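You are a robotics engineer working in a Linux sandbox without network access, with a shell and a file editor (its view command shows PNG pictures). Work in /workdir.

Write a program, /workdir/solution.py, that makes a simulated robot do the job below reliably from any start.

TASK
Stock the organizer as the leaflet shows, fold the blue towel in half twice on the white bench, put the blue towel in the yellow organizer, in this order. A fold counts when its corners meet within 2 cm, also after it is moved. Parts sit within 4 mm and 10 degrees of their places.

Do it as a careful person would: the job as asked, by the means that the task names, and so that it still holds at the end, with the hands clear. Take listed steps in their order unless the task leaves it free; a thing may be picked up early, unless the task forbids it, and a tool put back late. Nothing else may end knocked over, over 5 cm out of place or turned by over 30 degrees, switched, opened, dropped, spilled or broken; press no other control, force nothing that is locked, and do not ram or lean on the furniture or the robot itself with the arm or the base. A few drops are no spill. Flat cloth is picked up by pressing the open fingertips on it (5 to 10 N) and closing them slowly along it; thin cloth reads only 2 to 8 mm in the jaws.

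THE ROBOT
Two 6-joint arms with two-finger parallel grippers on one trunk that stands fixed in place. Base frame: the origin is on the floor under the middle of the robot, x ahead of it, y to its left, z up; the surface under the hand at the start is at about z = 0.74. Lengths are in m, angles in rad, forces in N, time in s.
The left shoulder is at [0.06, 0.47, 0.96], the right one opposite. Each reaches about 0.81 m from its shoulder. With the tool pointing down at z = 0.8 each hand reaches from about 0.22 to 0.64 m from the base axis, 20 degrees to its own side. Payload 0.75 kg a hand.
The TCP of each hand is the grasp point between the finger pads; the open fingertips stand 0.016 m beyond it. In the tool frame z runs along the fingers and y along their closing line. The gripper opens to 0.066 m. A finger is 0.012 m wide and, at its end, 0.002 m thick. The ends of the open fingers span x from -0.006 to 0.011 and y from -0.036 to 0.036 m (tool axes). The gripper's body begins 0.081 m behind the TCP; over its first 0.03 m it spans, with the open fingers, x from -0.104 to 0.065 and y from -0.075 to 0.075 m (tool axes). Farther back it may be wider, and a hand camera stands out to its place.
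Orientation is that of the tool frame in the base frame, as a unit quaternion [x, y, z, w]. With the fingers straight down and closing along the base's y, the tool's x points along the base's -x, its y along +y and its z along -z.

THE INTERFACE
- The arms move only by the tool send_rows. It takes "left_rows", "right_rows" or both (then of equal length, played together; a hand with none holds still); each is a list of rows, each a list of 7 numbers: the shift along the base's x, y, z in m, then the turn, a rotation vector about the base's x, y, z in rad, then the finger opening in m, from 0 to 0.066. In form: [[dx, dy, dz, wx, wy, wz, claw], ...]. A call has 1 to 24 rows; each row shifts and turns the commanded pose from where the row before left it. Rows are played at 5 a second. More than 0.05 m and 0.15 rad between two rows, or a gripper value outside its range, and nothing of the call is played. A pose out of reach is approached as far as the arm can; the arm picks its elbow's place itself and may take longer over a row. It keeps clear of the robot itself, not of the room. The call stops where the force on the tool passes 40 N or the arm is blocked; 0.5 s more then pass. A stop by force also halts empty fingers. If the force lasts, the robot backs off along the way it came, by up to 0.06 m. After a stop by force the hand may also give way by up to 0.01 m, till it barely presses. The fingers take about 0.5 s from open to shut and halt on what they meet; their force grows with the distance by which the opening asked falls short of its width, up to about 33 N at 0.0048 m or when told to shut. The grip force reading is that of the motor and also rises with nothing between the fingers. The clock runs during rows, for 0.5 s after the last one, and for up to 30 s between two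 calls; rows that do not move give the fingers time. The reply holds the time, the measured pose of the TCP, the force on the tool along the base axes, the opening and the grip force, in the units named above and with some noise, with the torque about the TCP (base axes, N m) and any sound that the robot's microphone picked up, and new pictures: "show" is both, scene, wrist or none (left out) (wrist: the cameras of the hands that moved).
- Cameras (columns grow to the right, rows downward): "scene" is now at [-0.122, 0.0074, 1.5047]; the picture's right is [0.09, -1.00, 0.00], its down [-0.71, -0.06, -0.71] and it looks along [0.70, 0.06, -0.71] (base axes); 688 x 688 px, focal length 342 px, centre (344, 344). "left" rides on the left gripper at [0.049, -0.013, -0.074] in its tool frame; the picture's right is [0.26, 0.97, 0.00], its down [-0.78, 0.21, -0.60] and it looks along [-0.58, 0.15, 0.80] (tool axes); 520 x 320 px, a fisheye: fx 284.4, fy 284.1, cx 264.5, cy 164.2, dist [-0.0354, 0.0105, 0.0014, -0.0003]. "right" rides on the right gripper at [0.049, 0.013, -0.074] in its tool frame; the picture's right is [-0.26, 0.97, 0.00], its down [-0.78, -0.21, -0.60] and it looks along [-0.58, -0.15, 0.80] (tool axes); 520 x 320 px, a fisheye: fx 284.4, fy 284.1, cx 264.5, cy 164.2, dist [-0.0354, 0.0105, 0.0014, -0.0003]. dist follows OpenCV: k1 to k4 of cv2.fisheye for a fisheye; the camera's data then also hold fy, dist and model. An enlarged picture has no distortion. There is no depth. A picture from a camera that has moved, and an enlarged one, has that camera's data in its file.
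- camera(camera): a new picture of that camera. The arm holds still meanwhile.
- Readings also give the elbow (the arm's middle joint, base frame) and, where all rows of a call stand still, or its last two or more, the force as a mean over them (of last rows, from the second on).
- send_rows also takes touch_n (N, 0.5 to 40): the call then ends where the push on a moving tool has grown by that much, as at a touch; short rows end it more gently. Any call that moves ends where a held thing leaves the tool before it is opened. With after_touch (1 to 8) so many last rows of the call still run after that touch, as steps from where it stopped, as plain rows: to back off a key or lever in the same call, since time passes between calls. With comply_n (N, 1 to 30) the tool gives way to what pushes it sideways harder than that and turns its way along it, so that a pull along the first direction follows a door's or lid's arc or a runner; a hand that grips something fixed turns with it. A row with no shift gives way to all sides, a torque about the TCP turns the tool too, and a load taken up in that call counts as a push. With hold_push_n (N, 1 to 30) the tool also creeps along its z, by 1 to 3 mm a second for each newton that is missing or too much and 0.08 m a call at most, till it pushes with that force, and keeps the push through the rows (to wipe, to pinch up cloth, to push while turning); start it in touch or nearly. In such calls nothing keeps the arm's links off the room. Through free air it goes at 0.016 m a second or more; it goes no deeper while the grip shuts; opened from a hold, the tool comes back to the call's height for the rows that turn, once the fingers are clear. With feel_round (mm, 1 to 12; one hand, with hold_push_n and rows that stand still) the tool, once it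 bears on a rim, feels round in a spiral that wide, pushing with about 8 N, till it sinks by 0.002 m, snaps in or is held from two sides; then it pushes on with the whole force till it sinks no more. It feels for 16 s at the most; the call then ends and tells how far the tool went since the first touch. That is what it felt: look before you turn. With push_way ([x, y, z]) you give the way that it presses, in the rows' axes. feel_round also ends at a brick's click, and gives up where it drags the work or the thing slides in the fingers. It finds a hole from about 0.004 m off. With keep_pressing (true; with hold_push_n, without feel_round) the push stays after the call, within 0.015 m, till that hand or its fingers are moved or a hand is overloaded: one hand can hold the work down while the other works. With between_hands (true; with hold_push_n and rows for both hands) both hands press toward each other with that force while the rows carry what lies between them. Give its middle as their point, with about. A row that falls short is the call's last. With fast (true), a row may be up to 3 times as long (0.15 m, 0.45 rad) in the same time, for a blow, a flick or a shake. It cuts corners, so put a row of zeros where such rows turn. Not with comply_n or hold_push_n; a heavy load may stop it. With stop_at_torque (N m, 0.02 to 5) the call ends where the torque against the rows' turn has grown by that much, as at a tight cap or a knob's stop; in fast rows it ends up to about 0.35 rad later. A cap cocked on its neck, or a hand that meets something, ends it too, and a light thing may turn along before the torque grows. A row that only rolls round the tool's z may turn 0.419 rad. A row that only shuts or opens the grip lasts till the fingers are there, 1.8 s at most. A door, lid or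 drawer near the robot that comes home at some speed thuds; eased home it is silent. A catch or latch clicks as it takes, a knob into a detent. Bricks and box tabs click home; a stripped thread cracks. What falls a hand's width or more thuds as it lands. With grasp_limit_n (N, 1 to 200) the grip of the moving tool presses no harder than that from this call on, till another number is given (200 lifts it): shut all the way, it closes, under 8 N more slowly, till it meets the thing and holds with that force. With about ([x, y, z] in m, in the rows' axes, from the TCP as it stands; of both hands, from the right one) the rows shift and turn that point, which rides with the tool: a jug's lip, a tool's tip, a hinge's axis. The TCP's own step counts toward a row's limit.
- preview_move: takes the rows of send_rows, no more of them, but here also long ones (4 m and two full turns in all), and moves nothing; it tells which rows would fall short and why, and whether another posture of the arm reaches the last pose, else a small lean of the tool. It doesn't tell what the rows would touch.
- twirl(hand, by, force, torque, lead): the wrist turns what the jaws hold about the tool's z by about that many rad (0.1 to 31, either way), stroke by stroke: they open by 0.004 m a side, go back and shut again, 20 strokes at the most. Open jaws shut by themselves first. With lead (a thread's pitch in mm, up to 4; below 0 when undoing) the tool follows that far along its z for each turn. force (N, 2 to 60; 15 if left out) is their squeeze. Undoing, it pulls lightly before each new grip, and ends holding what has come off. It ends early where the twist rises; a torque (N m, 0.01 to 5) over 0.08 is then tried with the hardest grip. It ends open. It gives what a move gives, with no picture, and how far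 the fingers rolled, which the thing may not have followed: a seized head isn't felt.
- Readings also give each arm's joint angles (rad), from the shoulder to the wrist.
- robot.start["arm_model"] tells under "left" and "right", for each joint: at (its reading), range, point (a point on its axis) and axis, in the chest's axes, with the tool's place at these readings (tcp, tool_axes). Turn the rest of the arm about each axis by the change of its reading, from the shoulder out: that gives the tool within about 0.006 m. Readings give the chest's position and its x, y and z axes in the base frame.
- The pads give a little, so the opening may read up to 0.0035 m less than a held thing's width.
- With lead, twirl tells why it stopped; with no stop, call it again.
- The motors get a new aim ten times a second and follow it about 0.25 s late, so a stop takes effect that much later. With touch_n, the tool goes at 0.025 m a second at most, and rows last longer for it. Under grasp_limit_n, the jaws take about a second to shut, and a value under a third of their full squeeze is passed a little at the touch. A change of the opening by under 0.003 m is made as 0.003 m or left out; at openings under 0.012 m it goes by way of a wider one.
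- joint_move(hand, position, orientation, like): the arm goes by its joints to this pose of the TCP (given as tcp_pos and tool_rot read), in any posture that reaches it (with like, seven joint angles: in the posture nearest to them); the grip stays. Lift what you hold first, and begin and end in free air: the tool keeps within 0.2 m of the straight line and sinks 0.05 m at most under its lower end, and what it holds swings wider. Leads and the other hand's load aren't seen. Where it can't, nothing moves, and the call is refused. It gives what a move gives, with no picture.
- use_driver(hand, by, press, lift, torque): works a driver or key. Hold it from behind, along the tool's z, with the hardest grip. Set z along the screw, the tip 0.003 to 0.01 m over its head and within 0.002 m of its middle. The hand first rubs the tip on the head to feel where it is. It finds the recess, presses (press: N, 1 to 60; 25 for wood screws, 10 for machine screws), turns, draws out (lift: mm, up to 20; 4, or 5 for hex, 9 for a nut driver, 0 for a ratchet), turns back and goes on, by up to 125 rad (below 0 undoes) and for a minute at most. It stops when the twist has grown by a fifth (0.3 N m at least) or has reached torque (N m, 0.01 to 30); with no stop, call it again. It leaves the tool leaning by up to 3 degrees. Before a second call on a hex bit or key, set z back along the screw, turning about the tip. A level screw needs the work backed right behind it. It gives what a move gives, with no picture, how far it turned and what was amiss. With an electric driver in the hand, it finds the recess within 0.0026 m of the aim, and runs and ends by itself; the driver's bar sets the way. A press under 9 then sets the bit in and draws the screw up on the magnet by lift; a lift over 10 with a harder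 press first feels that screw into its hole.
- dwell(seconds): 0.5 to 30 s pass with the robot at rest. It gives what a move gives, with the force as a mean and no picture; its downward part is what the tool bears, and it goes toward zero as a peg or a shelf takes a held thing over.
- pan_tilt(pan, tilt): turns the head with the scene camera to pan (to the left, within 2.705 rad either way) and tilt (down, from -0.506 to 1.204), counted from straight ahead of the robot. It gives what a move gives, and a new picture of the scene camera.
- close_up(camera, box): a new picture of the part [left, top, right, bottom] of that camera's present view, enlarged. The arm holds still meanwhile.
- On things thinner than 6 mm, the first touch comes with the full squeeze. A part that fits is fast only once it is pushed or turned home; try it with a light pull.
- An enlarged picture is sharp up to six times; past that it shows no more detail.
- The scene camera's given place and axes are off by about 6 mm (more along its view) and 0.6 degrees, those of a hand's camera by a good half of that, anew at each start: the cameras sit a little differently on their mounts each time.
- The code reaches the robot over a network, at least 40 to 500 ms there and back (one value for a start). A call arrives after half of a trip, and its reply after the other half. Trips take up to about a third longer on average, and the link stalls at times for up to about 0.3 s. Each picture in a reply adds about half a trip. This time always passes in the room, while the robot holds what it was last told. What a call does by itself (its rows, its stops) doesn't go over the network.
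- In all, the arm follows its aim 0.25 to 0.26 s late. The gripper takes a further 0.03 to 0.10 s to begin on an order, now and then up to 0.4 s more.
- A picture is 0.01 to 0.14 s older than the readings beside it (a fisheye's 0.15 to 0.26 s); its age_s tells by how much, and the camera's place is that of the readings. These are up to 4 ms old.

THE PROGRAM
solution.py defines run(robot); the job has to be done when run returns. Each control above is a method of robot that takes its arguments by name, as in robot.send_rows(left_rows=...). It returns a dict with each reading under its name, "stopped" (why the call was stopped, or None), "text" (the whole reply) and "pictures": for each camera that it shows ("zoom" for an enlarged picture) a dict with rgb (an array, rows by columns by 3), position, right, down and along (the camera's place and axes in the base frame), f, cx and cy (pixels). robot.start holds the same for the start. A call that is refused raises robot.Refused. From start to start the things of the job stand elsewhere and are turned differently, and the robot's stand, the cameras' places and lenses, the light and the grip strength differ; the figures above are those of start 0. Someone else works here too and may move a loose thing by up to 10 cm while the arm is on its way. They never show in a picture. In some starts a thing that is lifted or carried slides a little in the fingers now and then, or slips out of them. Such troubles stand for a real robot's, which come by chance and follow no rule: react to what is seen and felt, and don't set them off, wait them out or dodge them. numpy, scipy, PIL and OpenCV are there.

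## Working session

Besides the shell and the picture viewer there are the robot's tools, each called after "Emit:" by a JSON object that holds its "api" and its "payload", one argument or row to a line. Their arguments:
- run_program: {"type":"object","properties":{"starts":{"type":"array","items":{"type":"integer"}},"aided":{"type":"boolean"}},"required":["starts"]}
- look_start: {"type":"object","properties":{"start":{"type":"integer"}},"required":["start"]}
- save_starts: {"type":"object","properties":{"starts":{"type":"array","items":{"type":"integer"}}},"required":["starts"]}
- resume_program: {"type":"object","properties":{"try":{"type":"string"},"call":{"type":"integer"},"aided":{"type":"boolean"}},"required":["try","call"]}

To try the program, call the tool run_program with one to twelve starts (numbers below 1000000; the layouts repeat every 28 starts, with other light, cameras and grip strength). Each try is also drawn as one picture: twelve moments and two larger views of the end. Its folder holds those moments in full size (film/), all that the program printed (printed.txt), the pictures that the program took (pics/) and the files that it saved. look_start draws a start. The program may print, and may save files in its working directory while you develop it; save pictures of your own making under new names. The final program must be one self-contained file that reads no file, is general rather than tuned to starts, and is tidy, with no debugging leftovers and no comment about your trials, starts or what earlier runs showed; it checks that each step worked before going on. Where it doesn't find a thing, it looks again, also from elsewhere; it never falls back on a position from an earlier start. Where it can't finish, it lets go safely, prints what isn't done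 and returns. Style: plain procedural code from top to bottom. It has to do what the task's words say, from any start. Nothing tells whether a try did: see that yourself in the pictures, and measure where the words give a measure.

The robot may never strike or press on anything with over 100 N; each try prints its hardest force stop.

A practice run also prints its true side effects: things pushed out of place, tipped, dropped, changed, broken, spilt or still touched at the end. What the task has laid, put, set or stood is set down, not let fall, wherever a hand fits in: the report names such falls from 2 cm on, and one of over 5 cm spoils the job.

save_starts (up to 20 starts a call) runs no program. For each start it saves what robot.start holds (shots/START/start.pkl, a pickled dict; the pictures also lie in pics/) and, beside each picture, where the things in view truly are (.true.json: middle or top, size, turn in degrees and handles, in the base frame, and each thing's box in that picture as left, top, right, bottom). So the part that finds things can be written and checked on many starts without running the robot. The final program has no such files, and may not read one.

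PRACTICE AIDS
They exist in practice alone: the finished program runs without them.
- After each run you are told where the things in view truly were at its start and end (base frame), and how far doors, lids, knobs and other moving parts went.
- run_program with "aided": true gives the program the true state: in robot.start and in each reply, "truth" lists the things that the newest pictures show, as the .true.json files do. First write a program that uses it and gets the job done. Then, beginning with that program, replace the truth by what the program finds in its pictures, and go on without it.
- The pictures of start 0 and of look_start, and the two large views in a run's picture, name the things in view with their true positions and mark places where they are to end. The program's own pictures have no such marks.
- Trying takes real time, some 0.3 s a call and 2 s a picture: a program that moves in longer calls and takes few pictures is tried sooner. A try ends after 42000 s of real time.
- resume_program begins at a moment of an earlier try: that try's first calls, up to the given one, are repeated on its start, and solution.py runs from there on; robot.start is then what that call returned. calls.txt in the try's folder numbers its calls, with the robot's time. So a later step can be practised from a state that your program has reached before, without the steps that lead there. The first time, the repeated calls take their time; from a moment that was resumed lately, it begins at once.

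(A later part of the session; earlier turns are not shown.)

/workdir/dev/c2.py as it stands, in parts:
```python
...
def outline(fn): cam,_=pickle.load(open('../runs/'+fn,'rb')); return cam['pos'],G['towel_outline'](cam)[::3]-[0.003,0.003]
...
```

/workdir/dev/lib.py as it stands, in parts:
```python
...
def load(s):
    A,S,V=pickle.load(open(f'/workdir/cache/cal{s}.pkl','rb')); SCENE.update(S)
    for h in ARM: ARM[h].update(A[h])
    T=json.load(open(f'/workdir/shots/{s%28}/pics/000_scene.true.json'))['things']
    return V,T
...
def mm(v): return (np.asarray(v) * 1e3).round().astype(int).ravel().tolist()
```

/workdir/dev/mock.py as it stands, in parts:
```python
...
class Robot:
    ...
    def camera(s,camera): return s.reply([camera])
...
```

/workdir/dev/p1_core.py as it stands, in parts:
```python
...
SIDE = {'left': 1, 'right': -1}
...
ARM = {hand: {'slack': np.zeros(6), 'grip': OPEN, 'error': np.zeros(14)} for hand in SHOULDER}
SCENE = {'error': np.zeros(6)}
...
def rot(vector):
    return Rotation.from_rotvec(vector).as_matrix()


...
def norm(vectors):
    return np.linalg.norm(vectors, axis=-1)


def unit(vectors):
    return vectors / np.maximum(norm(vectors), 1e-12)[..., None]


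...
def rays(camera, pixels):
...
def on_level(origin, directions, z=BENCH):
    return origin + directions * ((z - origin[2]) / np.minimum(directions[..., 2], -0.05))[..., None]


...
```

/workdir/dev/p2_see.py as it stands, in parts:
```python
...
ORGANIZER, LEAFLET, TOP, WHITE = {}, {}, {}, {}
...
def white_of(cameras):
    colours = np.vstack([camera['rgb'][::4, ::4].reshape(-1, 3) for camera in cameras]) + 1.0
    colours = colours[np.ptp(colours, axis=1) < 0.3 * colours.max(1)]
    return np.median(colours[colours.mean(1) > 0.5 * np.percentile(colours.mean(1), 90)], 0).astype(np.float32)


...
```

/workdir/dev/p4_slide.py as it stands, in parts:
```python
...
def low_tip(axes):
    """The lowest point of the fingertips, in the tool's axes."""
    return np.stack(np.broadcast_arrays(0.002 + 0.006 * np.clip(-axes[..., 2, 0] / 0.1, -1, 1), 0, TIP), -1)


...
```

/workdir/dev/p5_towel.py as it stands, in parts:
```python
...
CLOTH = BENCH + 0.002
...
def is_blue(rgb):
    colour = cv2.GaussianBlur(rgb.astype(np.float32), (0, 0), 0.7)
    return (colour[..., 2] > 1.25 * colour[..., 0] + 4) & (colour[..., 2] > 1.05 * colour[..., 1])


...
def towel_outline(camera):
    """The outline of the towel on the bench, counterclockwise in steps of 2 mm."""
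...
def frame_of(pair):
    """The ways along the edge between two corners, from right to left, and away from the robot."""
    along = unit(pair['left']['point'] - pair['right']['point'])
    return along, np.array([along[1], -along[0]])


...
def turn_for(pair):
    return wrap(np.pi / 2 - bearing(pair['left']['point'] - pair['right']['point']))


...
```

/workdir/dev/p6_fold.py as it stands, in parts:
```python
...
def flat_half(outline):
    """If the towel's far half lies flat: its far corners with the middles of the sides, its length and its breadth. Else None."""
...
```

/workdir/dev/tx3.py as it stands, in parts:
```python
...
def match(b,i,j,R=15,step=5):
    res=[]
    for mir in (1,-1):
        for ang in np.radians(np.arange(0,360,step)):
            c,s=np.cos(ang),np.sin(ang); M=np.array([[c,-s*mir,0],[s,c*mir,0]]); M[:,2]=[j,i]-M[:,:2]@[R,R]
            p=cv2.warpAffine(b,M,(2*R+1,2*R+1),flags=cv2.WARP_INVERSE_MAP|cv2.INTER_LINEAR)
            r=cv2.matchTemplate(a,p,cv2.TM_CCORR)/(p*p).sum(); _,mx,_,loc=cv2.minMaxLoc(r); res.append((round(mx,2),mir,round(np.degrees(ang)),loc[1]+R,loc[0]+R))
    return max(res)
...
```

```bash
cd /workdir; sed -n 1,330p dev/p1_core.py
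```

```text
import cv2
import numpy as np
from scipy.optimize import least_squares
from scipy.spatial import cKDTree
from scipy.spatial.transform import Rotation

# ---------------------------------------------------------------- the robot and the bench

BENCH = 0.74
SHOULDER = {'left': np.array([0.06, 0.47, 0.96]), 'right': np.array([0.06, -0.47, 0.96])}
SIDE = {'left': 1, 'right': -1}
UPPER_ARM, BEND, FOREARM, HAND = np.hypot(0.0595, 0.3), np.arctan2(0.0595, 0.3), 0.3, 0.1998
REACH = 0.59                 # the farthest that the wrist is sent from the shoulder
TIP = 0.016                  # the fingertips beyond the TCP
OPEN = 0.066
DOWN = np.diag([-1.0, 1.0, -1.0])
UP = np.array([0.0, 0.0, 1.0])

# What is known of each arm (readings, friction state, calibration) and of the scene camera.
ARM = {hand: {'slack': np.zeros(6), 'grip': OPEN, 'error': np.zeros(14)} for hand in SHOULDER}
SCENE = {'error': np.zeros(6)}


class GiveUp(Exception):
    """A step can't be finished."""


# ---------------------------------------------------------------- geometry

def rot(vector):
    return Rotation.from_rotvec(vector).as_matrix()


def rot_y(angle):
    return rot(np.multiply.outer(angle, [0, 1, 0]).reshape(-1, 3)).reshape(np.shape(angle) + (3, 3))


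def rot_z(angle):
    return rot(np.multiply.outer(angle, [0, 0, 1]).reshape(-1, 3)).reshape(np.shape(angle) + (3, 3))


def norm(vectors):
    return np.linalg.norm(vectors, axis=-1)


def unit(vectors):
    return vectors / np.maximum(norm(vectors), 1e-12)[..., None]


def wrap(angle):
    return (angle + np.pi) % (2 * np.pi) - np.pi


def bearing(vector):
    return np.arctan2(vector[1], vector[0])


def heading(angle):
    return np.array([np.cos(angle), np.sin(angle)])


def at(point, z):
    return np.array([point[0], point[1], z])


def tool(yaw, tilt=0.0):
    """Fingers down, closing across the heading yaw, their tips tilted toward that heading."""
    return rot_z(yaw) @ rot_y(-tilt) @ DOWN


def turn_between(a, b):
    return Rotation.from_matrix(b @ a.T).as_rotvec()


def yaw_of(hand, pose):
    """The hand's yaw, counted so that it lies within the wrist's range round the arm's own bearing."""
    outward = bearing(pose[0] - HAND * pose[1][:, 2] - SHOULDER[hand])
    return outward + wrap(bearing(pose[1][:, 1]) - np.pi / 2 - outward)


def line(hand, start, end, step=0.035, turn=0.13):
    """Poses between two poses, without the first, with the wrist going straight."""
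    wrist, swing = start[0] - HAND * start[1][:, 2], yaw_of(hand, end) - yaw_of(hand, start)
    shift, lean = end[0] - HAND * end[1][:, 2] - wrist, turn_between(start[1], rot_z(-swing) @ end[1])
    count = max(1, int(np.ceil(max(norm(end[0] - start[0]) / step, np.hypot(swing, norm(lean)) / turn))))
    shares = np.arange(1, count + 1) / count
    turned = rot_z(swing * shares) @ rot(np.outer(shares, lean)) @ start[1]
    return list(zip(wrist + np.outer(shares, shift) + HAND * turned[..., 2], turned))


# ---------------------------------------------------------------- the arm's model

def forward(hand, q):
    upper = rot_z(q[0]) @ rot_y(q[1])
    fore = upper @ rot_y(q[2])
    axes = fore @ rot_z(q[3]) @ rot_y(q[4]) @ rot_z(q[5])
    return SHOULDER[hand] + upper @ [0.0595, 0, 0.3] + FOREARM * fore[:, 2] + HAND * axes[:, 2], axes


def inverse(hand, position, axes):
    """The joint angles for a pose, or for many."""
    wrist = position - HAND * axes[..., 2] - SHOULDER[hand]
    fold = np.arccos(np.clip((norm(wrist) ** 2 - UPPER_ARM ** 2 - FOREARM ** 2) / (2 * UPPER_ARM * FOREARM), -1, 1))
    waist = np.arctan2(wrist[..., 1], wrist[..., 0])
    pitch = (np.arctan2(norm(wrist[..., :2]), wrist[..., 2]) + fold
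             - np.arctan2(FOREARM * np.sin(fold), UPPER_ARM + FOREARM * np.cos(fold)))
    rest = np.swapaxes(rot_z(waist) @ rot_y(pitch), -1, -2) @ axes
    return np.stack([waist, pitch - fold - BEND, fold + BEND, np.arctan2(rest[..., 1, 2], rest[..., 0, 2]),
                     np.arccos(np.clip(rest[..., 2, 2], -1, 1)), np.arctan2(rest[..., 2, 1], -rest[..., 2, 0])], -1)


def reaches(hand, position, axes, reach=REACH):
    span = norm(position - HAND * axes[..., 2] - SHOULDER[hand])
    q = np.abs(inverse(hand, position, axes))
    return (0.16 < span) & (span < reach) & (q[..., 3] < 1.6) & (0.25 < q[..., 4]) & (q[..., 4] < 2.08) & (q[..., 5] < 2.9)


def joint_error(q, error):
    """How far the joints truly are from their readings: an offset each, and a sag under the arm's weight."""
    upper, fore, hand = np.sin([q[1] + BEND, q[1] + q[2], q[1] + q[2] + q[4]])
    sag = error[12:14] * [(upper + 0.7 * fore + 0.15 * hand) / 1.5 - 0.8, fore + 0.2 * hand - 1]
    return error[:6] + [0, sag[0], sag[1], 0, 0, 0]


def true_pose(hand, read, error):
    q = inverse(hand, *read)
    return forward(hand, q + joint_error(q, error))


def read_joints(hand, pose):
    """The joint readings at which the tool truly has this pose."""
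    q, error = inverse(hand, *pose), ARM[hand]['error']
    return q - joint_error(q - joint_error(q, error), error)


def lead(q, slack):
    """How far the command has to run ahead of the joints, slack being the way (-1 to 1) they last went."""
    out = UPPER_ARM * np.sin(q[1] + BEND) + FOREARM * np.sin(q[1] + q[2]) + HAND * np.sin(q[1] + q[2] + q[4])
    band = np.array([0.002, np.interp(out, [0.3, 0.4, 0.55], [0.013, 0.016, 0.02]), 0.007, 0.002, 0.002, 0.001])
    return slack * band + [0, np.interp(out, [0.35, 0.55], [0, -0.016]), 0, 0, 0, 0]


def tcp(hand):
    return true_pose(hand, ARM[hand]['read'], ARM[hand]['error'])


# ---------------------------------------------------------------- cameras

def given_camera(picture):
    camera = dict(picture, pos=np.array(picture['position']))
    camera['axes'] = np.column_stack([picture['right'], picture['down'], picture['along']])
    return camera


def scene_camera(picture, error):
    camera = given_camera(picture)
    camera.update(pos=camera['pos'] + error[:3], axes=rot(error[3:]) @ camera['axes'])
    return camera


def hand_camera(picture, hand, read, error):
    camera = given_camera(picture)
    position, axes = true_pose(hand, read, error)
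    camera.update(pos=position + axes @ ((camera['pos'] - read[0]) @ read[1] + error[6:9]),
                  axes=axes @ rot(error[9:12]) @ read[1].T @ camera['axes'])
    return camera


def lens(camera, angle):
    return 1 + sum(k * angle ** (2 * i + 2) for i, k in enumerate(camera['dist']))


def project(camera, points):
    local = (points - camera['pos']) @ camera['axes']
    if 'dist' in camera:
        radius = np.maximum(norm(local[..., :2]), 1e-9)
        angle = np.arctan2(radius, local[..., 2])
        scale = angle * lens(camera, angle) / radius
    else:
        scale = 1 / np.maximum(local[..., 2], 1e-6)
    return local[..., :2] * scale[..., None] * [camera['f'], camera.get('fy', camera['f'])] + [camera['cx'], camera['cy']]


def rays(camera, pixels):
    flat = (np.asarray(pixels) - [camera['cx'], camera['cy']]) / [camera['f'], camera.get('fy', camera['f'])]
    depth = np.ones(flat.shape[:-1])
    if 'dist' in camera:
        angle = bent = np.maximum(norm(flat), 1e-9)
        for _ in range(6):
            angle = bent / lens(camera, angle)
        depth = bent / np.tan(angle)
    return unit(np.concatenate([flat, depth[..., None]], -1)) @ camera['axes'].T


def on_level(origin, directions, z=BENCH):
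    return origin + directions * ((z - origin[2]) / np.minimum(directions[..., 2], -0.05))[..., None]


def sample(camera, points, image=None, outside=0):
    """The picture's values where these points (a grid) appear in it."""
    pixels = project(camera, points).astype(np.float32)
    return cv2.remap(camera['rgb'] if image is None else image, pixels[..., 0], pixels[..., 1], cv2.INTER_LINEAR,
                     borderValue=outside)


def level_grid(middle, half, pitch, z=BENCH):
    steps = np.arange(-half, half, pitch)
    return np.stack(np.broadcast_arrays(middle[0] + steps[:, None], middle[1] + steps[None], z), -1)


def box_around(camera, points):
    pixels = project(camera, np.asarray(points))
    size = camera['rgb'].shape[1::-1]
    low, high = np.clip(pixels.min(0), 0, np.subtract(size, 12)), np.clip(pixels.max(0), 12, size)
    return [int(low[0]), int(low[1]), int(max(high[0], low[0] + 12)), int(max(high[1], low[1] + 12))]


def scene_zoom(robot, middle, half):
    """An enlarged picture of the scene camera round a point."""
    camera = scene_camera(SCENE['picture'], SCENE['error'])
    corners = [middle + half * (a * camera['axes'][:, 0] + b * camera['axes'][:, 1]) for a in (-1, 1) for b in (-1, 1)]
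    picture = note(robot.close_up(camera='scene', box=box_around(camera, corners)))['pictures']['zoom']
    return scene_camera(picture, SCENE['error'])


def hand_view(robot, hand):
    picture = note(robot.camera(camera=hand))['pictures'][hand]
    return hand_camera(picture, hand, ARM[hand]['read'], ARM[hand]['error'])


def mounted(camera, pose):
    """A hand's camera in the tool's axes."""
    return dict(camera, pos=(camera['pos'] - pose[0]) @ pose[1], axes=pose[1].T @ camera['axes'])


def covered(camera, clouds, margin=0):
    """The pixels that the hulls of these clouds of points cover."""
    mask = np.zeros(camera['rgb'].shape[:2], np.uint8)
    for cloud in clouds:
        cv2.fillConvexPoly(mask, cv2.convexHull(np.clip(project(camera, cloud), -2000, 3000).round().astype(np.int32)), 1)
    return cv2.dilate(mask, np.ones((2 * margin + 1,) * 2))


# ---------------------------------------------------------------- moving

def note(reply):
    for hand, arm in ARM.items():
        if hand + '_tcp_pos' in reply:
            arm['read'] = np.array(reply[hand + '_tcp_pos']), Rotation.from_quat(reply[hand + '_tool_rot']).as_matrix()
            arm['width'] = reply[hand + '_grip_width']
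            arm['force'] = np.array(reply[hand + '_wrist_force'])
    return reply


def send(robot, commands, grips, **options):
    """Plays each hand's list of command poses, the first of which is where its command stands."""
    rows = {hand: [] for hand in commands}
    for k in range(1, len(next(iter(commands.values())))):
        steps = {hand: np.r_[poses[k][0] - poses[k - 1][0], turn_between(poses[k - 1][1], poses[k][1])]
                 for hand, poses in commands.items()}
        parts = int(max(max(norm(s[:3]) / 0.049, norm(s[3:]) / 0.147) for s in steps.values()) / (3 if 'fast' in options else 1)) + 1
        if 'fast' in options and parts > 1: log('      SPLIT row', parts, [mm(s) for s in steps.values()])  #dev
        for hand, step in steps.items():
            rows[hand] += [[*map(float, step / parts), float(grips[hand][k - 1])]] * parts
    count = len(next(iter(rows.values())))
    for first in range(0, count, 24):
        asked = {hand + '_rows': rows[hand][first:first + 24] for hand in rows}
        asked.update({name: value for name, value in options.items() if name != 'show' or first + 24 >= count})
        reply = note(robot.send_rows(**asked))
        for hand in rows:
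            ARM[hand]['grip'] = asked[hand + '_rows'][-1][6]
        if reply['stopped']:
            break
    return reply


def follow(robot, paths, grip=None, **options):
    """Moves each hand through its true poses, with the command leading the joints by their friction."""
    count = max(map(len, paths.values()))
    commands, grips = {}, {}
    for hand, path in paths.items():
        arm = ARM[hand]
        q = inverse(hand, *arm['read'])
        commands[hand] = [forward(hand, q + lead(q, arm['slack']))]
        for pose in path + path[-1:] * (count - len(path)):
            before, q = q, read_joints(hand, pose)
            arm['slack'] = np.clip(arm['slack'] + (q - before) / 0.0015, -1, 1)
            commands[hand].append(forward(hand, q + lead(q, arm['slack'])))
        grips[hand] = np.broadcast_to(arm['grip'] if grip is None else grip, count)
    return send(robot, commands, grips, **options)


def move(robot, hand, position, axes, step=0.035, **options):
    return follow(robot, {hand: line(hand, tcp(hand), (np.array(position, float), axes), step)}, **options)


def move_through(robot, hand, poses, step=0.035, **options):
    path = [tcp(hand)]
    for pose in poses:
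        path += line(hand, path[-1], pose, step)
    return follow(robot, {hand: path[1:]}, **options)


def settle(robot, hand, position, axes, within=0.0015, tries=3):
    """Corrects what is left of a move."""
    for _ in range(tries):
        if norm(tcp(hand)[0] - position) < within:
            break
        move(robot, hand, position, axes)


def hold_still(robot, hand, grips, **options):
    """Rows that move only the fingers."""
    still = [ARM[hand]['read']] * (len(grips) + 1)
    return send(robot, {hand: still}, {hand: grips}, **options)


def parked(hand):
    """A pose in which the arm hides nothing of the bench from the scene camera."""
    return np.array([0.22, 0.72 * SIDE[hand], 1.02]), tool(0.7 * SIDE[hand])


# ---------------------------------------------------------------- calibration on the bench's scratches

def scratches(camera, middle, half):
    """The scratches near a point: for each its ray in the camera's axes, then numbers for its shade and direction."""
    grid = level_grid(middle, half, 0.001)
    colour = cv2.GaussianBlur(sample(camera, grid).astype(np.float32), (0, 0), 0.8) + 1
    grey = colour.mean(2)
    bare = (np.ptp(colour, axis=2) < 0.33 * colour.max(2)) & (colour[..., 2] < 1.12 * colour[..., 0]) & (grey > 20)
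```

```bash
cd /workdir; cat dev/lib.py; cat dev/mm.py; ls runs/081_start*/w*side_l.pkl | wc -l; python3 dev/mm.py 081 4 400 2:side_l:0 2:side_r:0 2:side_l:1 2:side_r:1 6:side_l:0 6:side_r:0 23:side_l:0 23:side_r:0 0:side_l:0 0:side_r:0 1:side_l:0 1:side_r:0
```

```text
import sys,pickle,glob,json
exec(open('/workdir/dev/p1_core.py').read()); exec(open('/workdir/dev/p2_see.py').read()); exec(open('/workdir/dev/p3_stock.py').read())
np.set_printoptions(precision=4,suppress=True,linewidth=200)
def load(s):
    A,S,V=pickle.load(open(f'/workdir/cache/cal{s}.pkl','rb')); SCENE.update(S)
    for h in ARM: ARM[h].update(A[h])
    T=json.load(open(f'/workdir/shots/{s%28}/pics/000_scene.true.json'))['things']
    return V,T
def sheet(ims,cols,fn='/workdir/view/a.png'):
    h=max(i.shape[0] for i in ims); w=max(i.shape[1] for i in ims)
    ims=[cv2.copyMakeBorder(np.ascontiguousarray(i),0,h-i.shape[0],0,w-i.shape[1],0) for i in ims]; ims+=[ims[0]*0]*(-len(ims)%cols)
    cv2.imwrite(fn,np.vstack([np.hstack(ims[i:i+cols]) for i in range(0,len(ims),cols)])[...,::-1])

def mm(v): return (np.asarray(v) * 1e3).round().astype(int).ravel().tolist()
# mm.py RUN cols size pattern... : montage of raw dumps, e.g. 0:hang_s 4:half:1
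import sys,glob,pickle,cv2,numpy as np
sys.path.insert(0,'/workdir/dev')
exec(open('/workdir/dev/p1_core.py').read())
run,cols,size=sys.argv[1],int(sys.argv[2]),int(sys.argv[3]); ims=[]
for spec in sys.argv[4:]:
    s,tag,*k=spec.split(':'); F=sorted(glob.glob(f'/workdir/runs/{run}_start{s}/w*_{tag}.pkl')) if not tag.isdigit() else [f'/workdir/runs/{run}_start{s}/top{int(tag):02d}.pkl']
    for i,f in enumerate(F):
        if k and str(i) not in k[0].split(','): continue
        D=pickle.load(open(f,'rb')); c=D['cam']; im=c['rgb'][...,::-1].copy(); sc=size/max(im.shape[:2])
        im=cv2.resize(im,None,fx=sc,fy=sc,interpolation=cv2.INTER_AREA)
        if D.get('tc') is not None:
            for j,p in enumerate(D['tc']):
                u=tuple(int(v) for v in project(c,p)*sc); cv2.circle(im,u,2,(0,0,255),1); cv2.putText(im,str(j),(u[0]+3,u[1]),0,0.4,(0,0,255),1)
        cv2.putText(im,f'{s} {tag} {i}',(3,14),0,0.5,(0,255,0),1); ims.append(im)
H=max(i.shape[0] for i in ims); ims=[cv2.copyMakeBorder(i,0,H-i.shape[0],0,size-i.shape[1],0) for i in ims]
ims+=[ims[0]*0]*(-len(ims)%cols)
cv2.imwrite('/workdir/view/a.png',np.vstack([np.hstack(ims[i:i+cols]) for i in range(0,len(ims),cols)]))
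20
```

View /workdir/view/a.png

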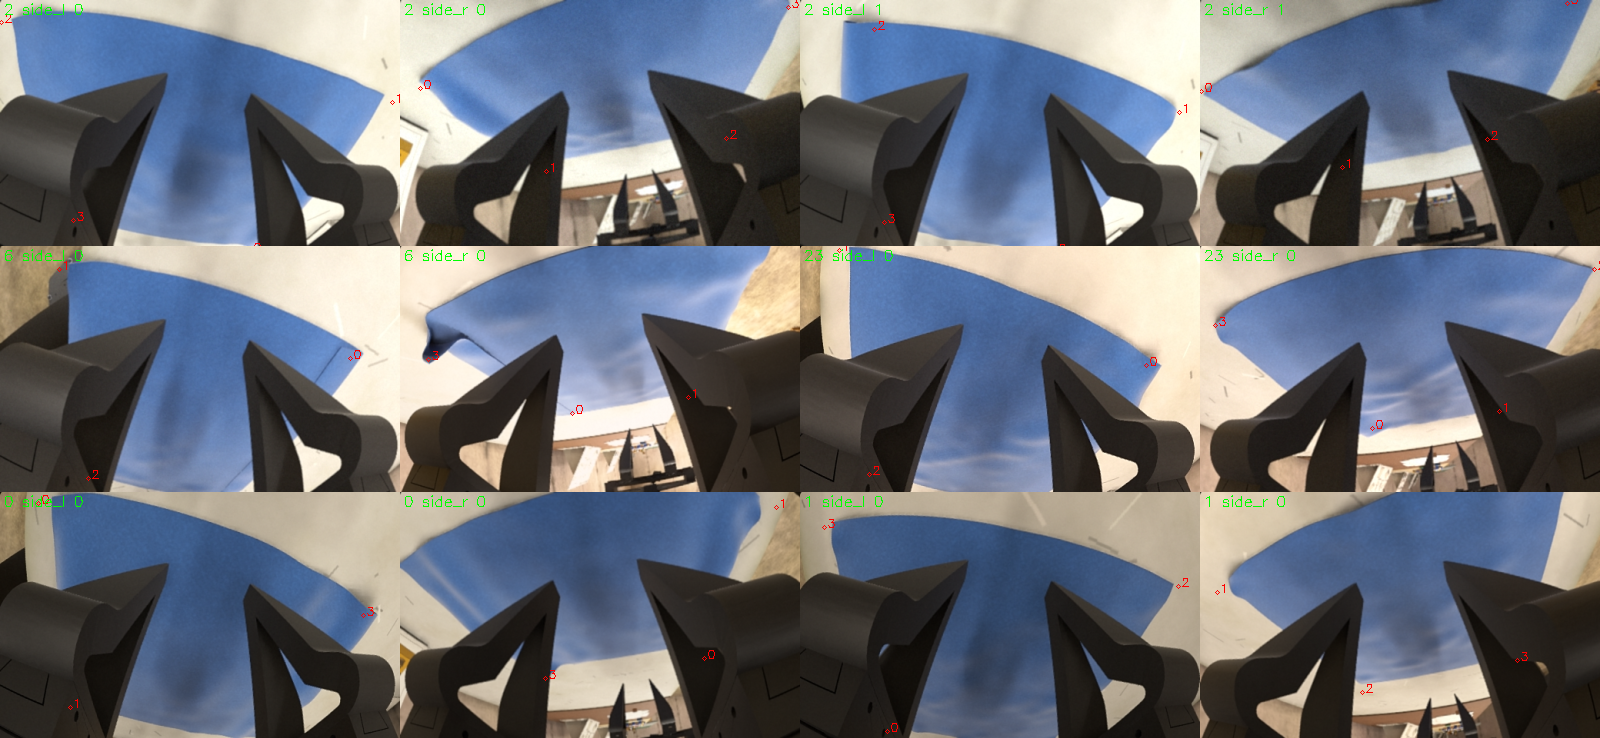

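```bash
cd /workdir; sed -n 1,75p runs/081_start2/log.txt | cut -c1-210; sed -n 1,60p dev/p4_slide.py
```

```text
19   pushed left [0, -195, -7] [9, 8, -7] [-14.7  20.7   6.9]
24   slid [4, -176, 84] of [2, -177, 77] now [ 0.491  -0.2237  0.0569] left [-87]
24 LOOK area 0.35
24 TOP 0 drag 0.13 0.38 [484, 172, 741, 500, 92, 775, 524, 54, 747, 654, 286, 741]
34    nip left seen [-4, 0] effort 0.36 c2[1,-5,5]
37     down ([2, -4, -2], [0, -3, -3])
45     closed ('left', 0.002, 'c2[3,-2,14]')
59 LOOK area 0.50
59 TOP 1 pair 0.42 0.53 [454, 149, 741, 339, 124, 776, 256, -41, 757, 545, -49, 741]
63    nip right seen [-6, -4] effort 0.44 c3[7,2,-1]
66     down ([1, -1, 1], [10, -3, -2])
74     closed ('right', 0.0021, 'c3[6,6,-3]')
78    nip left seen [-3, -2] effort 0.02 c2[-3,2,9]
81     down ([-1, -2, -3], [3, -3, -2])
89     closed ('left', 0.002, 'c2[3,-4,18]')
89    spread 1 [281] [255] [0.002, 0.0021]
96      part [252] [14] [12.1 -9.4  7.4]
96      part [262] [10] [ 12.2 -12.5   6.8]
98      part [269] [7] [ 10.7 -17.7   7.9]
99      part [266] [-3] [-10.3   3.1  -8.4]
100     quick left 0.02124531447026884 [0.08 0.28 0.52 0.24 0.08 0.  ] [1.19 1.2  1.12 0.89 0.56]
100     quick right 0.01935210052756227 [0.68 0.8  1.04 0.76 0.6  0.48] [0.88 1.21 0.94 0.79 0.44]
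106    cast [624, 42, 741, 648, 324, 741, 438, 282, 854, 453, 17, 825] [] 
106     thrown [343] [318]
124 LOOK area 0.95
124    half [288] [13, 3] [7] [339]
124 TOP 2 fold 0.97 [588, 22, 741, 630, 311, 741, 301, 322, 747, 310, 48, 741]
130    far edge right [0] [66, -13]
130    far edge left [-3] [35, 19]
133    side edge left [2]
133    side edge right [8]
135     down ([1, 1, -2], [-5, -6, 1]) ([-1, 0, 0], [1, 4, 0])
141     closed ('left', 0.0024, 'c2[-145,16,0]') ('right', 0.002, 'c3[-115,12,-2]')
141    middle [-2, -15, 4] [2, 13, 3] [0.0, 0.48]
144    hang1 [414, 24, 759, 432, 318, 778, 417, 298, 779, 421, 22, 801] [] 3-0[7,-2,42] 2-1[-15,-20,1]
144     quick left 0.018522925556457626 [0.2  0.   0.   0.04 0.08] [1.07 1.1  1.34 0.46]
144     quick right 0.011994967212236472 [0.48 0.31 0.32 0.39 0.42] [1.27 0.73 0.9  0.45]
150    landed [362, 20, 741, 310, 276, 741, 294, 303, 741, 309, 28, 741] [] 3-0[-53,8,0] 2-1[-16,27,0]
161    fit [0.5, 1] ([293, 152, 294, 166], [14, 1, 5, 8], [6], [336, 13])
161 TOP 3 F1 0.47 [403, 20, 741, 344, 270, 741, 329, 300, 741, 352, 26, 741]
161 FOLD1 3-0[-51,6,0] 2-1[-15,30,0] False
161 LOOK area 0.47
161 TOP 4 pair 0.76 0.47 [403, 20, 741, 344, 270, 741, 329, 300, 741, 352, 26, 741]
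161    pinch right effort 1.13 c0[-89,6,-1]
169     down ([2, 3, 3], [14, -8, 0])
173     closed ('right', 0.0024, 'c0[-48,-22,-4]')
173    pinch left effort 0.00 c1[-157,-35,-1]
180     down ([4, -3, 0], [-7, -15, -6])
185     closed ('left', 0.0, 'c1[-112,-3,-3]')
194    nip left seen [7, -14] effort 0.00 c1[-148,-18,-1]
196     down ([3, -2, -1], [-6, -10, -3])
209     closed ('left', 0.0022, 'c1[-135,-9,-4]')
209    spread 1 [298] [240] [0.0022, 0.0022]
214      part [242] [15] [ 12.9 -11.1   7.6]
216      part [251] [9] [ 13.  -12.4   7.9]
217      part [246] [-5] [-10.5   7.5  -9.3]
218     quick left 0.020360438265680608 [0.16 0.32 0.56 0.24 0.08 0.  ] [1.09 1.22 1.   0.87 0.57]
218     quick right 0.01884505266231945 [0.68 0.8  1.04 0.76 0.6  0.48] [0.86 1.24 0.95 0.78 0.44]
224    cast [516, 4, 741, 481, 295, 741, 367, 274, 741, 437, 12, 741] [] 
224     thrown [212] [318]
239 LOOK area 0.37
239 TOP 5 pair 0.51 0.4 [516, 13, 741, 494, 303, 741, 352, 287, 741, 426, 29, 741]
243    nip right seen [-6, -4] effort 0.56 c0[6,1,-1]
245     down ([1, 0, 1], [13, -2, 3])
251     closed ('right', 0.0014, 'c0[-2,-5,12]')
254    nip left seen [-2, 0] effort 0.00 c1[4,0,-1]
257     down ([2, 0, -1], [-1, -2, -3])
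265     closed ('left', 0.0025, 'c1[0,1,0]')
265    spread -1 [287] [270] [0.0025, 0.0014]
270      part [269] [10] [ 13.  -11.1   7.3]
271      part [275] [6] [ 12.6 -15.6   7. ]
272      part [272] [-3] [-10.4   3.7  -9.1]
274     quick left 0.024688009123816877 [0.64 0.36 0.12 0.16 0.   0.  ] [1.3  1.22 1.1  1.03 0.79]
274     quick right 0.026699670357725847 [1.16 0.88 0.68 0.72 0.6  0.6 ] [1.38 1.05 0.82 0.8  0.71]
281    cast [469, 15, 850, 467, 295, 843, 347, 290, 741, 321, 17, 741] [] 


# ---------------------------------------------------------------- making room on the bench

ASIDE = {'left': (np.array([0.3, 0.6, 0.93]), tool(0.3)), 'right': (np.array([0.27, -0.47, 0.97]), tool(0.3))}
EASY_REACH = 0.56            # a more stretched arm reads its own friction as a high force
SPIN = 0.028                 # pushed this far (m) beside its centre of mass, the organizer turns by 1 rad per m


def cross(a, b):
    return a[..., 0] * b[..., 1] - a[..., 1] * b[..., 0]


def low_tip(axes):
    """The lowest point of the fingertips, in the tool's axes."""
    return np.stack(np.broadcast_arrays(0.002 + 0.006 * np.clip(-axes[..., 2, 0] / 0.1, -1, 1), 0, TIP), -1)


def strain(hand, positions, axes):
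    return np.maximum(norm(positions - HAND * axes[..., 2] - SHOULDER[hand]) - EASY_REACH, 0)


def stand_aside(robot):
    """Takes the empty hands out of the scene camera's view of the bench's middle."""
    for _ in range(2):
        paths = {}
        for hand in ARM:
            position, axes = tcp(hand)
            if norm(position - ASIDE[hand][0]) > 0.04 and 'tip' not in ARM[hand]:
                clear = position + max(0.92 - position[2], 0) * (UP - 0.5 * axes[:, 2] * [1, 1, 0]), axes
                paths[hand] = line(hand, (position, axes), clear, 0.048) + line(hand, clear, ASIDE[hand], 0.048)
        if paths:
            follow(robot, paths)


def leaflet_gap(points):
    behind, aside = np.moveaxis((points[..., :2] - LEAFLET['pose'][:2]) @ rot_z(LEAFLET['pose'][2])[:2, :2], -1, 0)
    return np.maximum(-behind, np.abs(aside) - 0.21)


def organizer_corners(poses=None):
    return on_organizer(HALF_ORGANIZER * [[1, 1], [-1, -1], [1, -1], [-1, 1]], BENCH, poses)[..., :2]


def organizer_weight():
    """The organizer's centre of mass, in its own axes."""
    seated = in_state('seated')
    masses = np.array([0.5] + [140 * nipple['radius'] * nipple['length'] for nipple in seated])
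    return masses @ ([(-0.035, 0)] + [nipple['place'] for nipple in seated]) / masses.sum()


def possible_pushes():
    """Pushes with the open fingertips on each side of the organizer. Yields their poses and the organizer's along them."""
    weight, gone = organizer_weight(), np.arange(0, 0.42, 0.003)
    for side in np.arange(4) * np.pi / 2:
        normal, across = heading(side), heading(side + np.pi / 2)
        half = HALF_ORGANIZER @ np.abs(across) - 0.042
        for place in np.r_[np.linspace(-half, half, 9), weight @ across + np.array([-0.012, 0, 0.012])]:
            yaws = ORGANIZER['pose'][2] + gone * (weight @ across - place) / SPIN
            centres = on_organizer(weight, 0)[:2] + 0.003 * (np.cumsum(heading(yaws + side), 1).T - heading(yaws[0] + side))
```

```bash
cd /workdir; cat > dev/tl.py <<'EOF'
# offline helpers for towel code
exec(open('/workdir/dev/lib.py').read())
for f in ('p4_slide','p5_towel','p6_fold'): exec(open(f'/workdir/dev/{f}.py').read())
import re
def log(*a): pass
def setup(D, s):
    A,S,V=pickle.load(open(f'/workdir/cache/cal{s}.pkl','rb')); SCENE.update(S)
    for h in ARM: ARM[h].update(A[h])
    TOP.update(D['top']); ORGANIZER.update(D['org']); LEAFLET.update(D['leaf'])
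    WHITE.update(scene=white_of(SCENE['bench']), left=white_of(V['left']), right=white_of(V['right']))
def L(f): return pickle.load(open(f,'rb'))
def folds(run, s):
    """per fold_first: top index, log lines"""
    out=[]; cur=None
    for l in open(f'/workdir/runs/{run}_start{s}/log.txt'):
        m=re.match(r'\d+ TOP (\d+) (\S+)',l)
        if m and m.group(2)=='fold': cur={'top':int(m.group(1)),'lines':[]}; out.append(cur)
        elif m and m.group(2)!='F1': cur=None
        if cur is not None: cur['lines'].append(l.rstrip())
    return out
EOF
cat > dev/r1.py <<'EOF'
exec(open('/workdir/dev/tl.py').read())
def true_offset(camera, hand, outline, pivot):
    blue = is_blue(camera['rgb'])
    bare = ~blue & (cv2.GaussianBlur(camera['rgb'], (0, 0), 1).mean(2) > 0.45 * WHITE[hand].mean())
    rim = np.argwhere(cv2.dilate(blue.astype(np.uint8), np.ones((2, 2))) & cv2.dilate(bare.astype(np.uint8), np.ones((2, 2))))[::4, ::-1] - 0.5
    ways, tree = rays(camera, rim), cKDTree(outline)
    ways = ways[ways[:, 2] < -0.2]
    normals = unit(np.roll(outline, 3, 0) - np.roll(outline, -3, 0)) @ [[0, 1], [-1, 0]]
    def misfit(error):
        turn = rot(error[3:])
        points = on_level(pivot + error[:3] + turn @ (camera['pos'] - pivot), ways @ turn.T, CLOTH)[:, :2]
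        nearest = tree.query(points)[1]
        gaps = ((points - outline[nearest]) * normals[nearest]).sum(1) / (0.001 + 0.0006 / ways[:, 2] ** 2)
        return gaps
    error = np.zeros(6)
    for scale in (6, 3, 1.5, 1):
        fit = least_squares(lambda e: np.r_[np.sign(g := misfit(e)) * scale * np.sqrt(np.log1p((g / scale) ** 2)) * 0.3, e / [0.008, 0.008, 0.004, 0.02, 0.02, 0.02]], error, x_scale=0.01, max_nfev=12)
        error = fit.x
    g = misfit(error); cov = np.linalg.inv(fit.jac.T @ fit.jac)
    return error, np.mean(np.abs(g) < 1), len(g), np.sqrt(np.diag(cov))
for s in (0,1,2,3,4,6,7,8,9,13,21,23):
    S={h:sorted(glob.glob(f'runs/081_start{s}/w*side_{h[0]}.pkl')) for h in ARM}; k=0
    for F in folds('081', s):
        txt='\n'.join(F['lines'])
        if 'side edge' not in txt: continue
        T=L(f'runs/081_start{s}/top{F["top"]:02d}.pkl'); setup(T,s); outline=towel_outline(T['cam'])
        pair,length,breadth=flat_half(outline); along,ahead=frame_of(pair)
        far={h:re.search(r'far edge %s (\S+)'%h,txt).group(1) for h in ARM}
        print('s',s,'top',F['top'],'open',T['truth']['lies_open'],'turn %.2f'%turn_for(pair),'far',far, re.search('FOLD1.*',txt).group(0) if 'FOLD1' in txt else '')
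        dn=re.findall(r'down \((\[.*?\]), .*?\) \((\[.*?\]),',txt)
        for i,h in enumerate(ARM):
            D=L(S[h][k]); pos,axes=D['pose'][h]; pivot=pos+axes@low_tip(axes)
            e,inl,n,sd=true_offset(D['cam'],h,outline,pivot)
            tcs=T['tc']; side=tcs[np.argsort(tcs[:,:2]@along*SIDE[h])[2:]]; side=side[np.argsort(side[:,:2]@ahead)]
            mid_true=side[1,:2]+length/2*unit(side[0,:2]-side[1,:2])
            aim=pair[h]['middle']+(0 if far[h]=='None' else eval(far[h])[0]/1e3)*ahead
            d=np.array(eval(dn[0][i]))[:2]/1e3 if dn else 0
            print('   ',h,'err',mm(e),'inl %.2f'%inl,n,'sd',mm(sd[:2]),'| -e.ahead',mm(-e[:2]@ahead),' pinch-true mid',mm((aim+d+e[:2]-mid_true)@ahead),'scene mid-true',mm((pair[h]['middle']-mid_true)@ahead),'len',mm(norm(side[1]-side[0])),mm(length))
        k+=1
EOF
python3 dev/r1.py
```

```text
s 0 top 8 open 0.92 turn -0.09 far {'left': '[-18]', 'right': '[-23]'} FOLD1 3-0[15,-47,0] 1-2[-6,40,11] False
    left err [-3, 0, 12, -30, -7, 1] inl 0.76 280 sd [3, 1] | -e.ahead [3]  pinch-true mid [16] scene mid-true [33] len [272] [333]
    right err [6, -1, 15, 54, -15, -7] inl 0.53 236 sd [4, 2] | -e.ahead [-5]  pinch-true mid [-12] scene mid-true [1] len [327] [333]
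s 1 top 4 open 1.0 turn -0.02 far {'left': '[-5]', 'right': '[-16]'} FOLD1 0-1[3,-36,10] 3-2[-3,-18,1] False
    left err [1, 0, 6, -18, -5, -2] inl 0.71 272 sd [4, 1] | -e.ahead [-1]  pinch-true mid [-3] scene mid-true [-1] len [299] [297]
    right err [-1, -3, 14, 63, -10, -4] inl 0.44 349 sd [3, 1] | -e.ahead [1]  pinch-true mid [-11] scene mid-true [3] len [282] [297]
s 1 top 9 open 0.94 turn -0.03 far {'left': '[-4]', 'right': 'None'} FOLD1 0-1[-7,6,15] 3-2[-2,-7,0] True
    left err [0, 1, 0, -20, -2, 0] inl 0.51 352 sd [3, 1] | -e.ahead [0]  pinch-true mid [1] scene mid-true [4] len [287] [297]
    right err [1, -4, 15, 42, -9, -9] inl 0.35 464 sd [3, 1] | -e.ahead [-1]  pinch-true mid [11] scene mid-true [8] len [261] [297]
s 1 top 18 open 0.89 turn -0.04 far {'left': '[-11]', 'right': '[-3]'} 
    left err [-2, 1, 8, -24, -5, 0] inl 0.57 356 sd [4, 1] | -e.ahead [2]  pinch-true mid [0] scene mid-true [11] len [319] [333]
    right err [-1, -2, 3, 19, 0, -5] inl 0.49 427 sd [2, 1] | -e.ahead [1]  pinch-true mid [-34] scene mid-true [-31] len [222] [333]
s 2 top 2 open 0.97 turn 0.07 far {'left': '[-3]', 'right': '[0]'} FOLD1 3-0[-51,6,0] 2-1[-15,30,0] False
    left err [2, 0, 12, -16, 1, -4] inl 0.89 286 sd [3, 1] | -e.ahead [-2]  pinch-true mid [3] scene mid-true [3] len [329] [333]
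    right err [-3, 0, 12, 32, -3, -2] inl 0.81 217 sd [4, 1] | -e.ahead [3]  pinch-true mid [20] scene mid-true [24] len [279] [333]
s 2 top 6 open 0.9 turn -0.03 far {'left': '[-3]', 'right': '[1]'} FOLD1 3-0[0,9,12] 2-1[-3,3,3] True
    left err [1, 1, 4, -15, -7, -1] inl 0.86 242 sd [3, 1] | -e.ahead [-1]  pinch-true mid [0] scene mid-true [1] len [261] [333]
    right err [6, 2, -4, 25, -6, -8] inl 0.82 193 sd [4, 2] | -e.ahead [-6]  pinch-true mid [12] scene mid-true [3] len [281] [333]
s 3 top 10 open 0.99 turn -0.07 far {'left': '[-7]', 'right': '[18]'} FOLD1 1-0[-43,26,9] 2-3[-24,42,6] False
    left err [-2, 0, 11, -14, -5, 1] inl 0.87 231 sd [4, 1] | -e.ahead [2]  pinch-true mid [1] scene mid-true [9] len [287] [297]
    right err [0, 1, -1, 9, 0, 0] inl 0.87 204 sd [1, 1] | -e.ahead [0]  pinch-true mid [19] scene mid-true [1] len [291] [297]
s 4 top 3 open 0.96 turn 0.06 far {'left': '[-11]', 'right': '[6]'} FOLD1 3-0[-26,20,12] 2-1[-62,31,0] False
    left err [0, 0, 15, -32, -7, 0] inl 0.44 412 sd [3, 1] | -e.ahead [0]  pinch-true mid [-14] scene mid-true [-3] len [301] [333]
    right err [1, -36, -19, -34, -4, 4] inl 0.10 582 sd [8, 4] | -e.ahead [-3]  pinch-true mid [14] scene mid-true [3] len [321] [333]
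s 4 top 8 open 0.95 turn 0.02 far {'left': '[-14]', 'right': '[7]'} FOLD1 3-0[-31,-11,14] 2-1[-16,-10,6] False
    left err [-3, 0, 8, -36, -15, 3] inl 0.59 301 sd [4, 1] | -e.ahead [3]  pinch-true mid [3] scene mid-true [19] len [303] [333]
    right err [5, -2, 2, 15, -1, -3] inl 0.24 426 sd [5, 1] | -e.ahead [-5]  pinch-true mid [18] scene mid-true [1] len [306] [333]
s 6 top 7 open 0.88 turn 0.02 far {'left': '[-2]', 'right': '[14]'} FOLD1 1-0[17,4,14] 3-2[-34,25,32] False
    left err [8, -2, 8, -23, -7, -3] inl 0.81 231 sd [3, 1] | -e.ahead [-8]  pinch-true mid [43] scene mid-true [30] len [220] [297]
    right err [-6, -4, 5, 16, 8, -2] inl 0.38 299 sd [4, 2] | -e.ahead [6]  pinch-true mid [30] scene mid-true [21] len [238] [297]
s 6 top 12 open 0.97 turn 0.04 far {'left': '[-9]', 'right': 'None'} FOLD1 0-1[0,3,5] 3-2[8,19,13] True
    left err [-1, 0, 9, -43, -4, 3] inl 0.65 297 sd [3, 1] | -e.ahead [1]  pinch-true mid [-5] scene mid-true [4] len [290] [297]
    right err [-1, -2, 0, 16, -1, 0] inl 0.25 501 sd [5, 2] | -e.ahead [1]  pinch-true mid [6] scene mid-true [7] len [274] [297]
s 7 top 2 open 0.81 turn -0.14 far {'left': '[-9]', 'right': 'None'} FOLD1 2-1[15,-15,0] 0-3[10,15,2] False
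    left err [2, -1, 8, -12, -26, 3] inl 0.64 296 sd [2, 1] | -e.ahead [-2]  pinch-true mid [0] scene mid-true [5] len [197] [333]
    right err [1, 0, 0, 27, 2, 6] inl 0.33 399 sd [4, 2] | -e.ahead [-1]  pinch-true mid [5] scene mid-true [4] len [303] [333]
s 7 top 12 open 0.98 turn 0.05 far {'left': '[-6]', 'right': '[-4]'} FOLD1 0-1[-1,-10,6] 3-2[-6,-26,1] False
    left err [1, -1, 0, -12, -3, -3] inl 0.83 235 sd [3, 1] | -e.ahead [-1]  pinch-true mid [-4] scene mid-true [-1] len [273] [297]
    right err [-1, -1, 18, 17, -12, -7] inl 0.55 305 sd [4, 1] | -e.ahead [1]  pinch-true mid [-2] scene mid-true [1] len [292] [297]
s 8 top 4 open 0.93 turn 0.02 far {'left': '[-5]', 'right': '[-15]'} FOLD1 1-0[-4,-15,19] 2-3[-5,-5,6] False
    left err [1, 0, 1, -16, 1, 2] inl 0.79 246 sd [3, 1] | -e.ahead [-1]  pinch-true mid [17] scene mid-true [20] len [249] [297]
    right err [-1, -2, 15, 21, -19, -11] inl 0.51 314 sd [3, 1] | -e.ahead [1]  pinch-true mid [2] scene mid-true [18] len [259] [297]
s 8 top 8 open 0.84 turn -0.02 far {'left': '[-4]', 'right': 'None'} FOLD1 1-2[15,20,18] 0-3[-19,22,15] False
    left err [4, 0, 6, -31, -8, -1] inl 0.74 277 sd [3, 1] | -e.ahead [-4]  pinch-true mid [3] scene mid-true [-1] len [263] [333]
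    right err [-5, -41, -19, -32, -7, 12] inl 0.09 452 sd [5, 4] | -e.ahead [6]  pinch-true mid [-8] scene mid-true [-2] len [253] [333]
s 9 top 2 open 0.82 turn -0.11 far {'left': '[-2]', 'right': 'None'} FOLD1  False
    left err [2, 0, 8, -21, -15, -2] inl 0.61 310 sd [2, 1] | -e.ahead [-2]  pinch-true mid [3] scene mid-true [2] len [157] [297]
    right err [-3, -3, 3, -2, -8, 3] inl 0.42 428 sd [3, 1] | -e.ahead [3]  pinch-true mid [3] scene mid-true [5] len [279] [297]
s 13 top 2 open 1.0 turn -0.12 far {'left': '[-5]', 'right': '[-11]'} FOLD1 1-0[-55,-35,0] 2-3[8,-35,2] False
    left err [6, -1, 8, -31, -12, 2] inl 0.78 238 sd [5, 1] | -e.ahead [-6]  pinch-true mid [5] scene mid-true [4] len [295] [297]
    right err [0, 0, 1, 10, 1, -2] inl 0.46 260 sd [5, 3] | -e.ahead [0]  pinch-true mid [-7] scene mid-true [1] len [294] [297]
s 23 top 5 open 0.99 turn -0.06 far {'left': '[-13]', 'right': 'None'} FOLD1 3-2[30,-3,8] False
    left err [-1, 1, 9, -54, -12, 8] inl 0.51 419 sd [3, 1] | -e.ahead [1]  pinch-true mid [23] scene mid-true [35] len [244] [297]
    right err [1, 1, 1, 16, 1, 3] inl 0.52 472 sd [4, 1] | -e.ahead [-1]  pinch-true mid [13] scene mid-true [9] len [290] [297]
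s 23 top 8 open 1.0 turn 0.05 far {'left': '[-5]', 'right': 'None'} FOLD1 1-0[-4,-9,8] 2-3[-7,-9,6] True
    left err [1, 1, 1, -82, 3, 1] inl 0.53 416 sd [3, 1] | -e.ahead [-1]  pinch-true mid [1] scene mid-true [3] len [295] [297]
    right err [1, 1, 16, 28, -1, -8] inl 0.46 389 sd [3, 1] | -e.ahead [-1]  pinch-true mid [19] scene mid-true [16] len [274] [297]
s 23 top 13 open 0.99 turn 0.10 far {'left': '[-5]', 'right': '[0]'} FOLD1 1-0[-6,-1,7] 2-3[-13,0,5] True
    left err [-1, 2, 12, -49, -8, 4] inl 0.54 429 sd [0, 1] | -e.ahead [1]  pinch-true mid [4] scene mid-true [6] len [289] [297]
    right err [0, 1, 17, 26, -7, -4] inl 0.63 339 sd [3, 1] | -e.ahead [1]  pinch-true mid [2] scene mid-true [0] len [292] [297]
```

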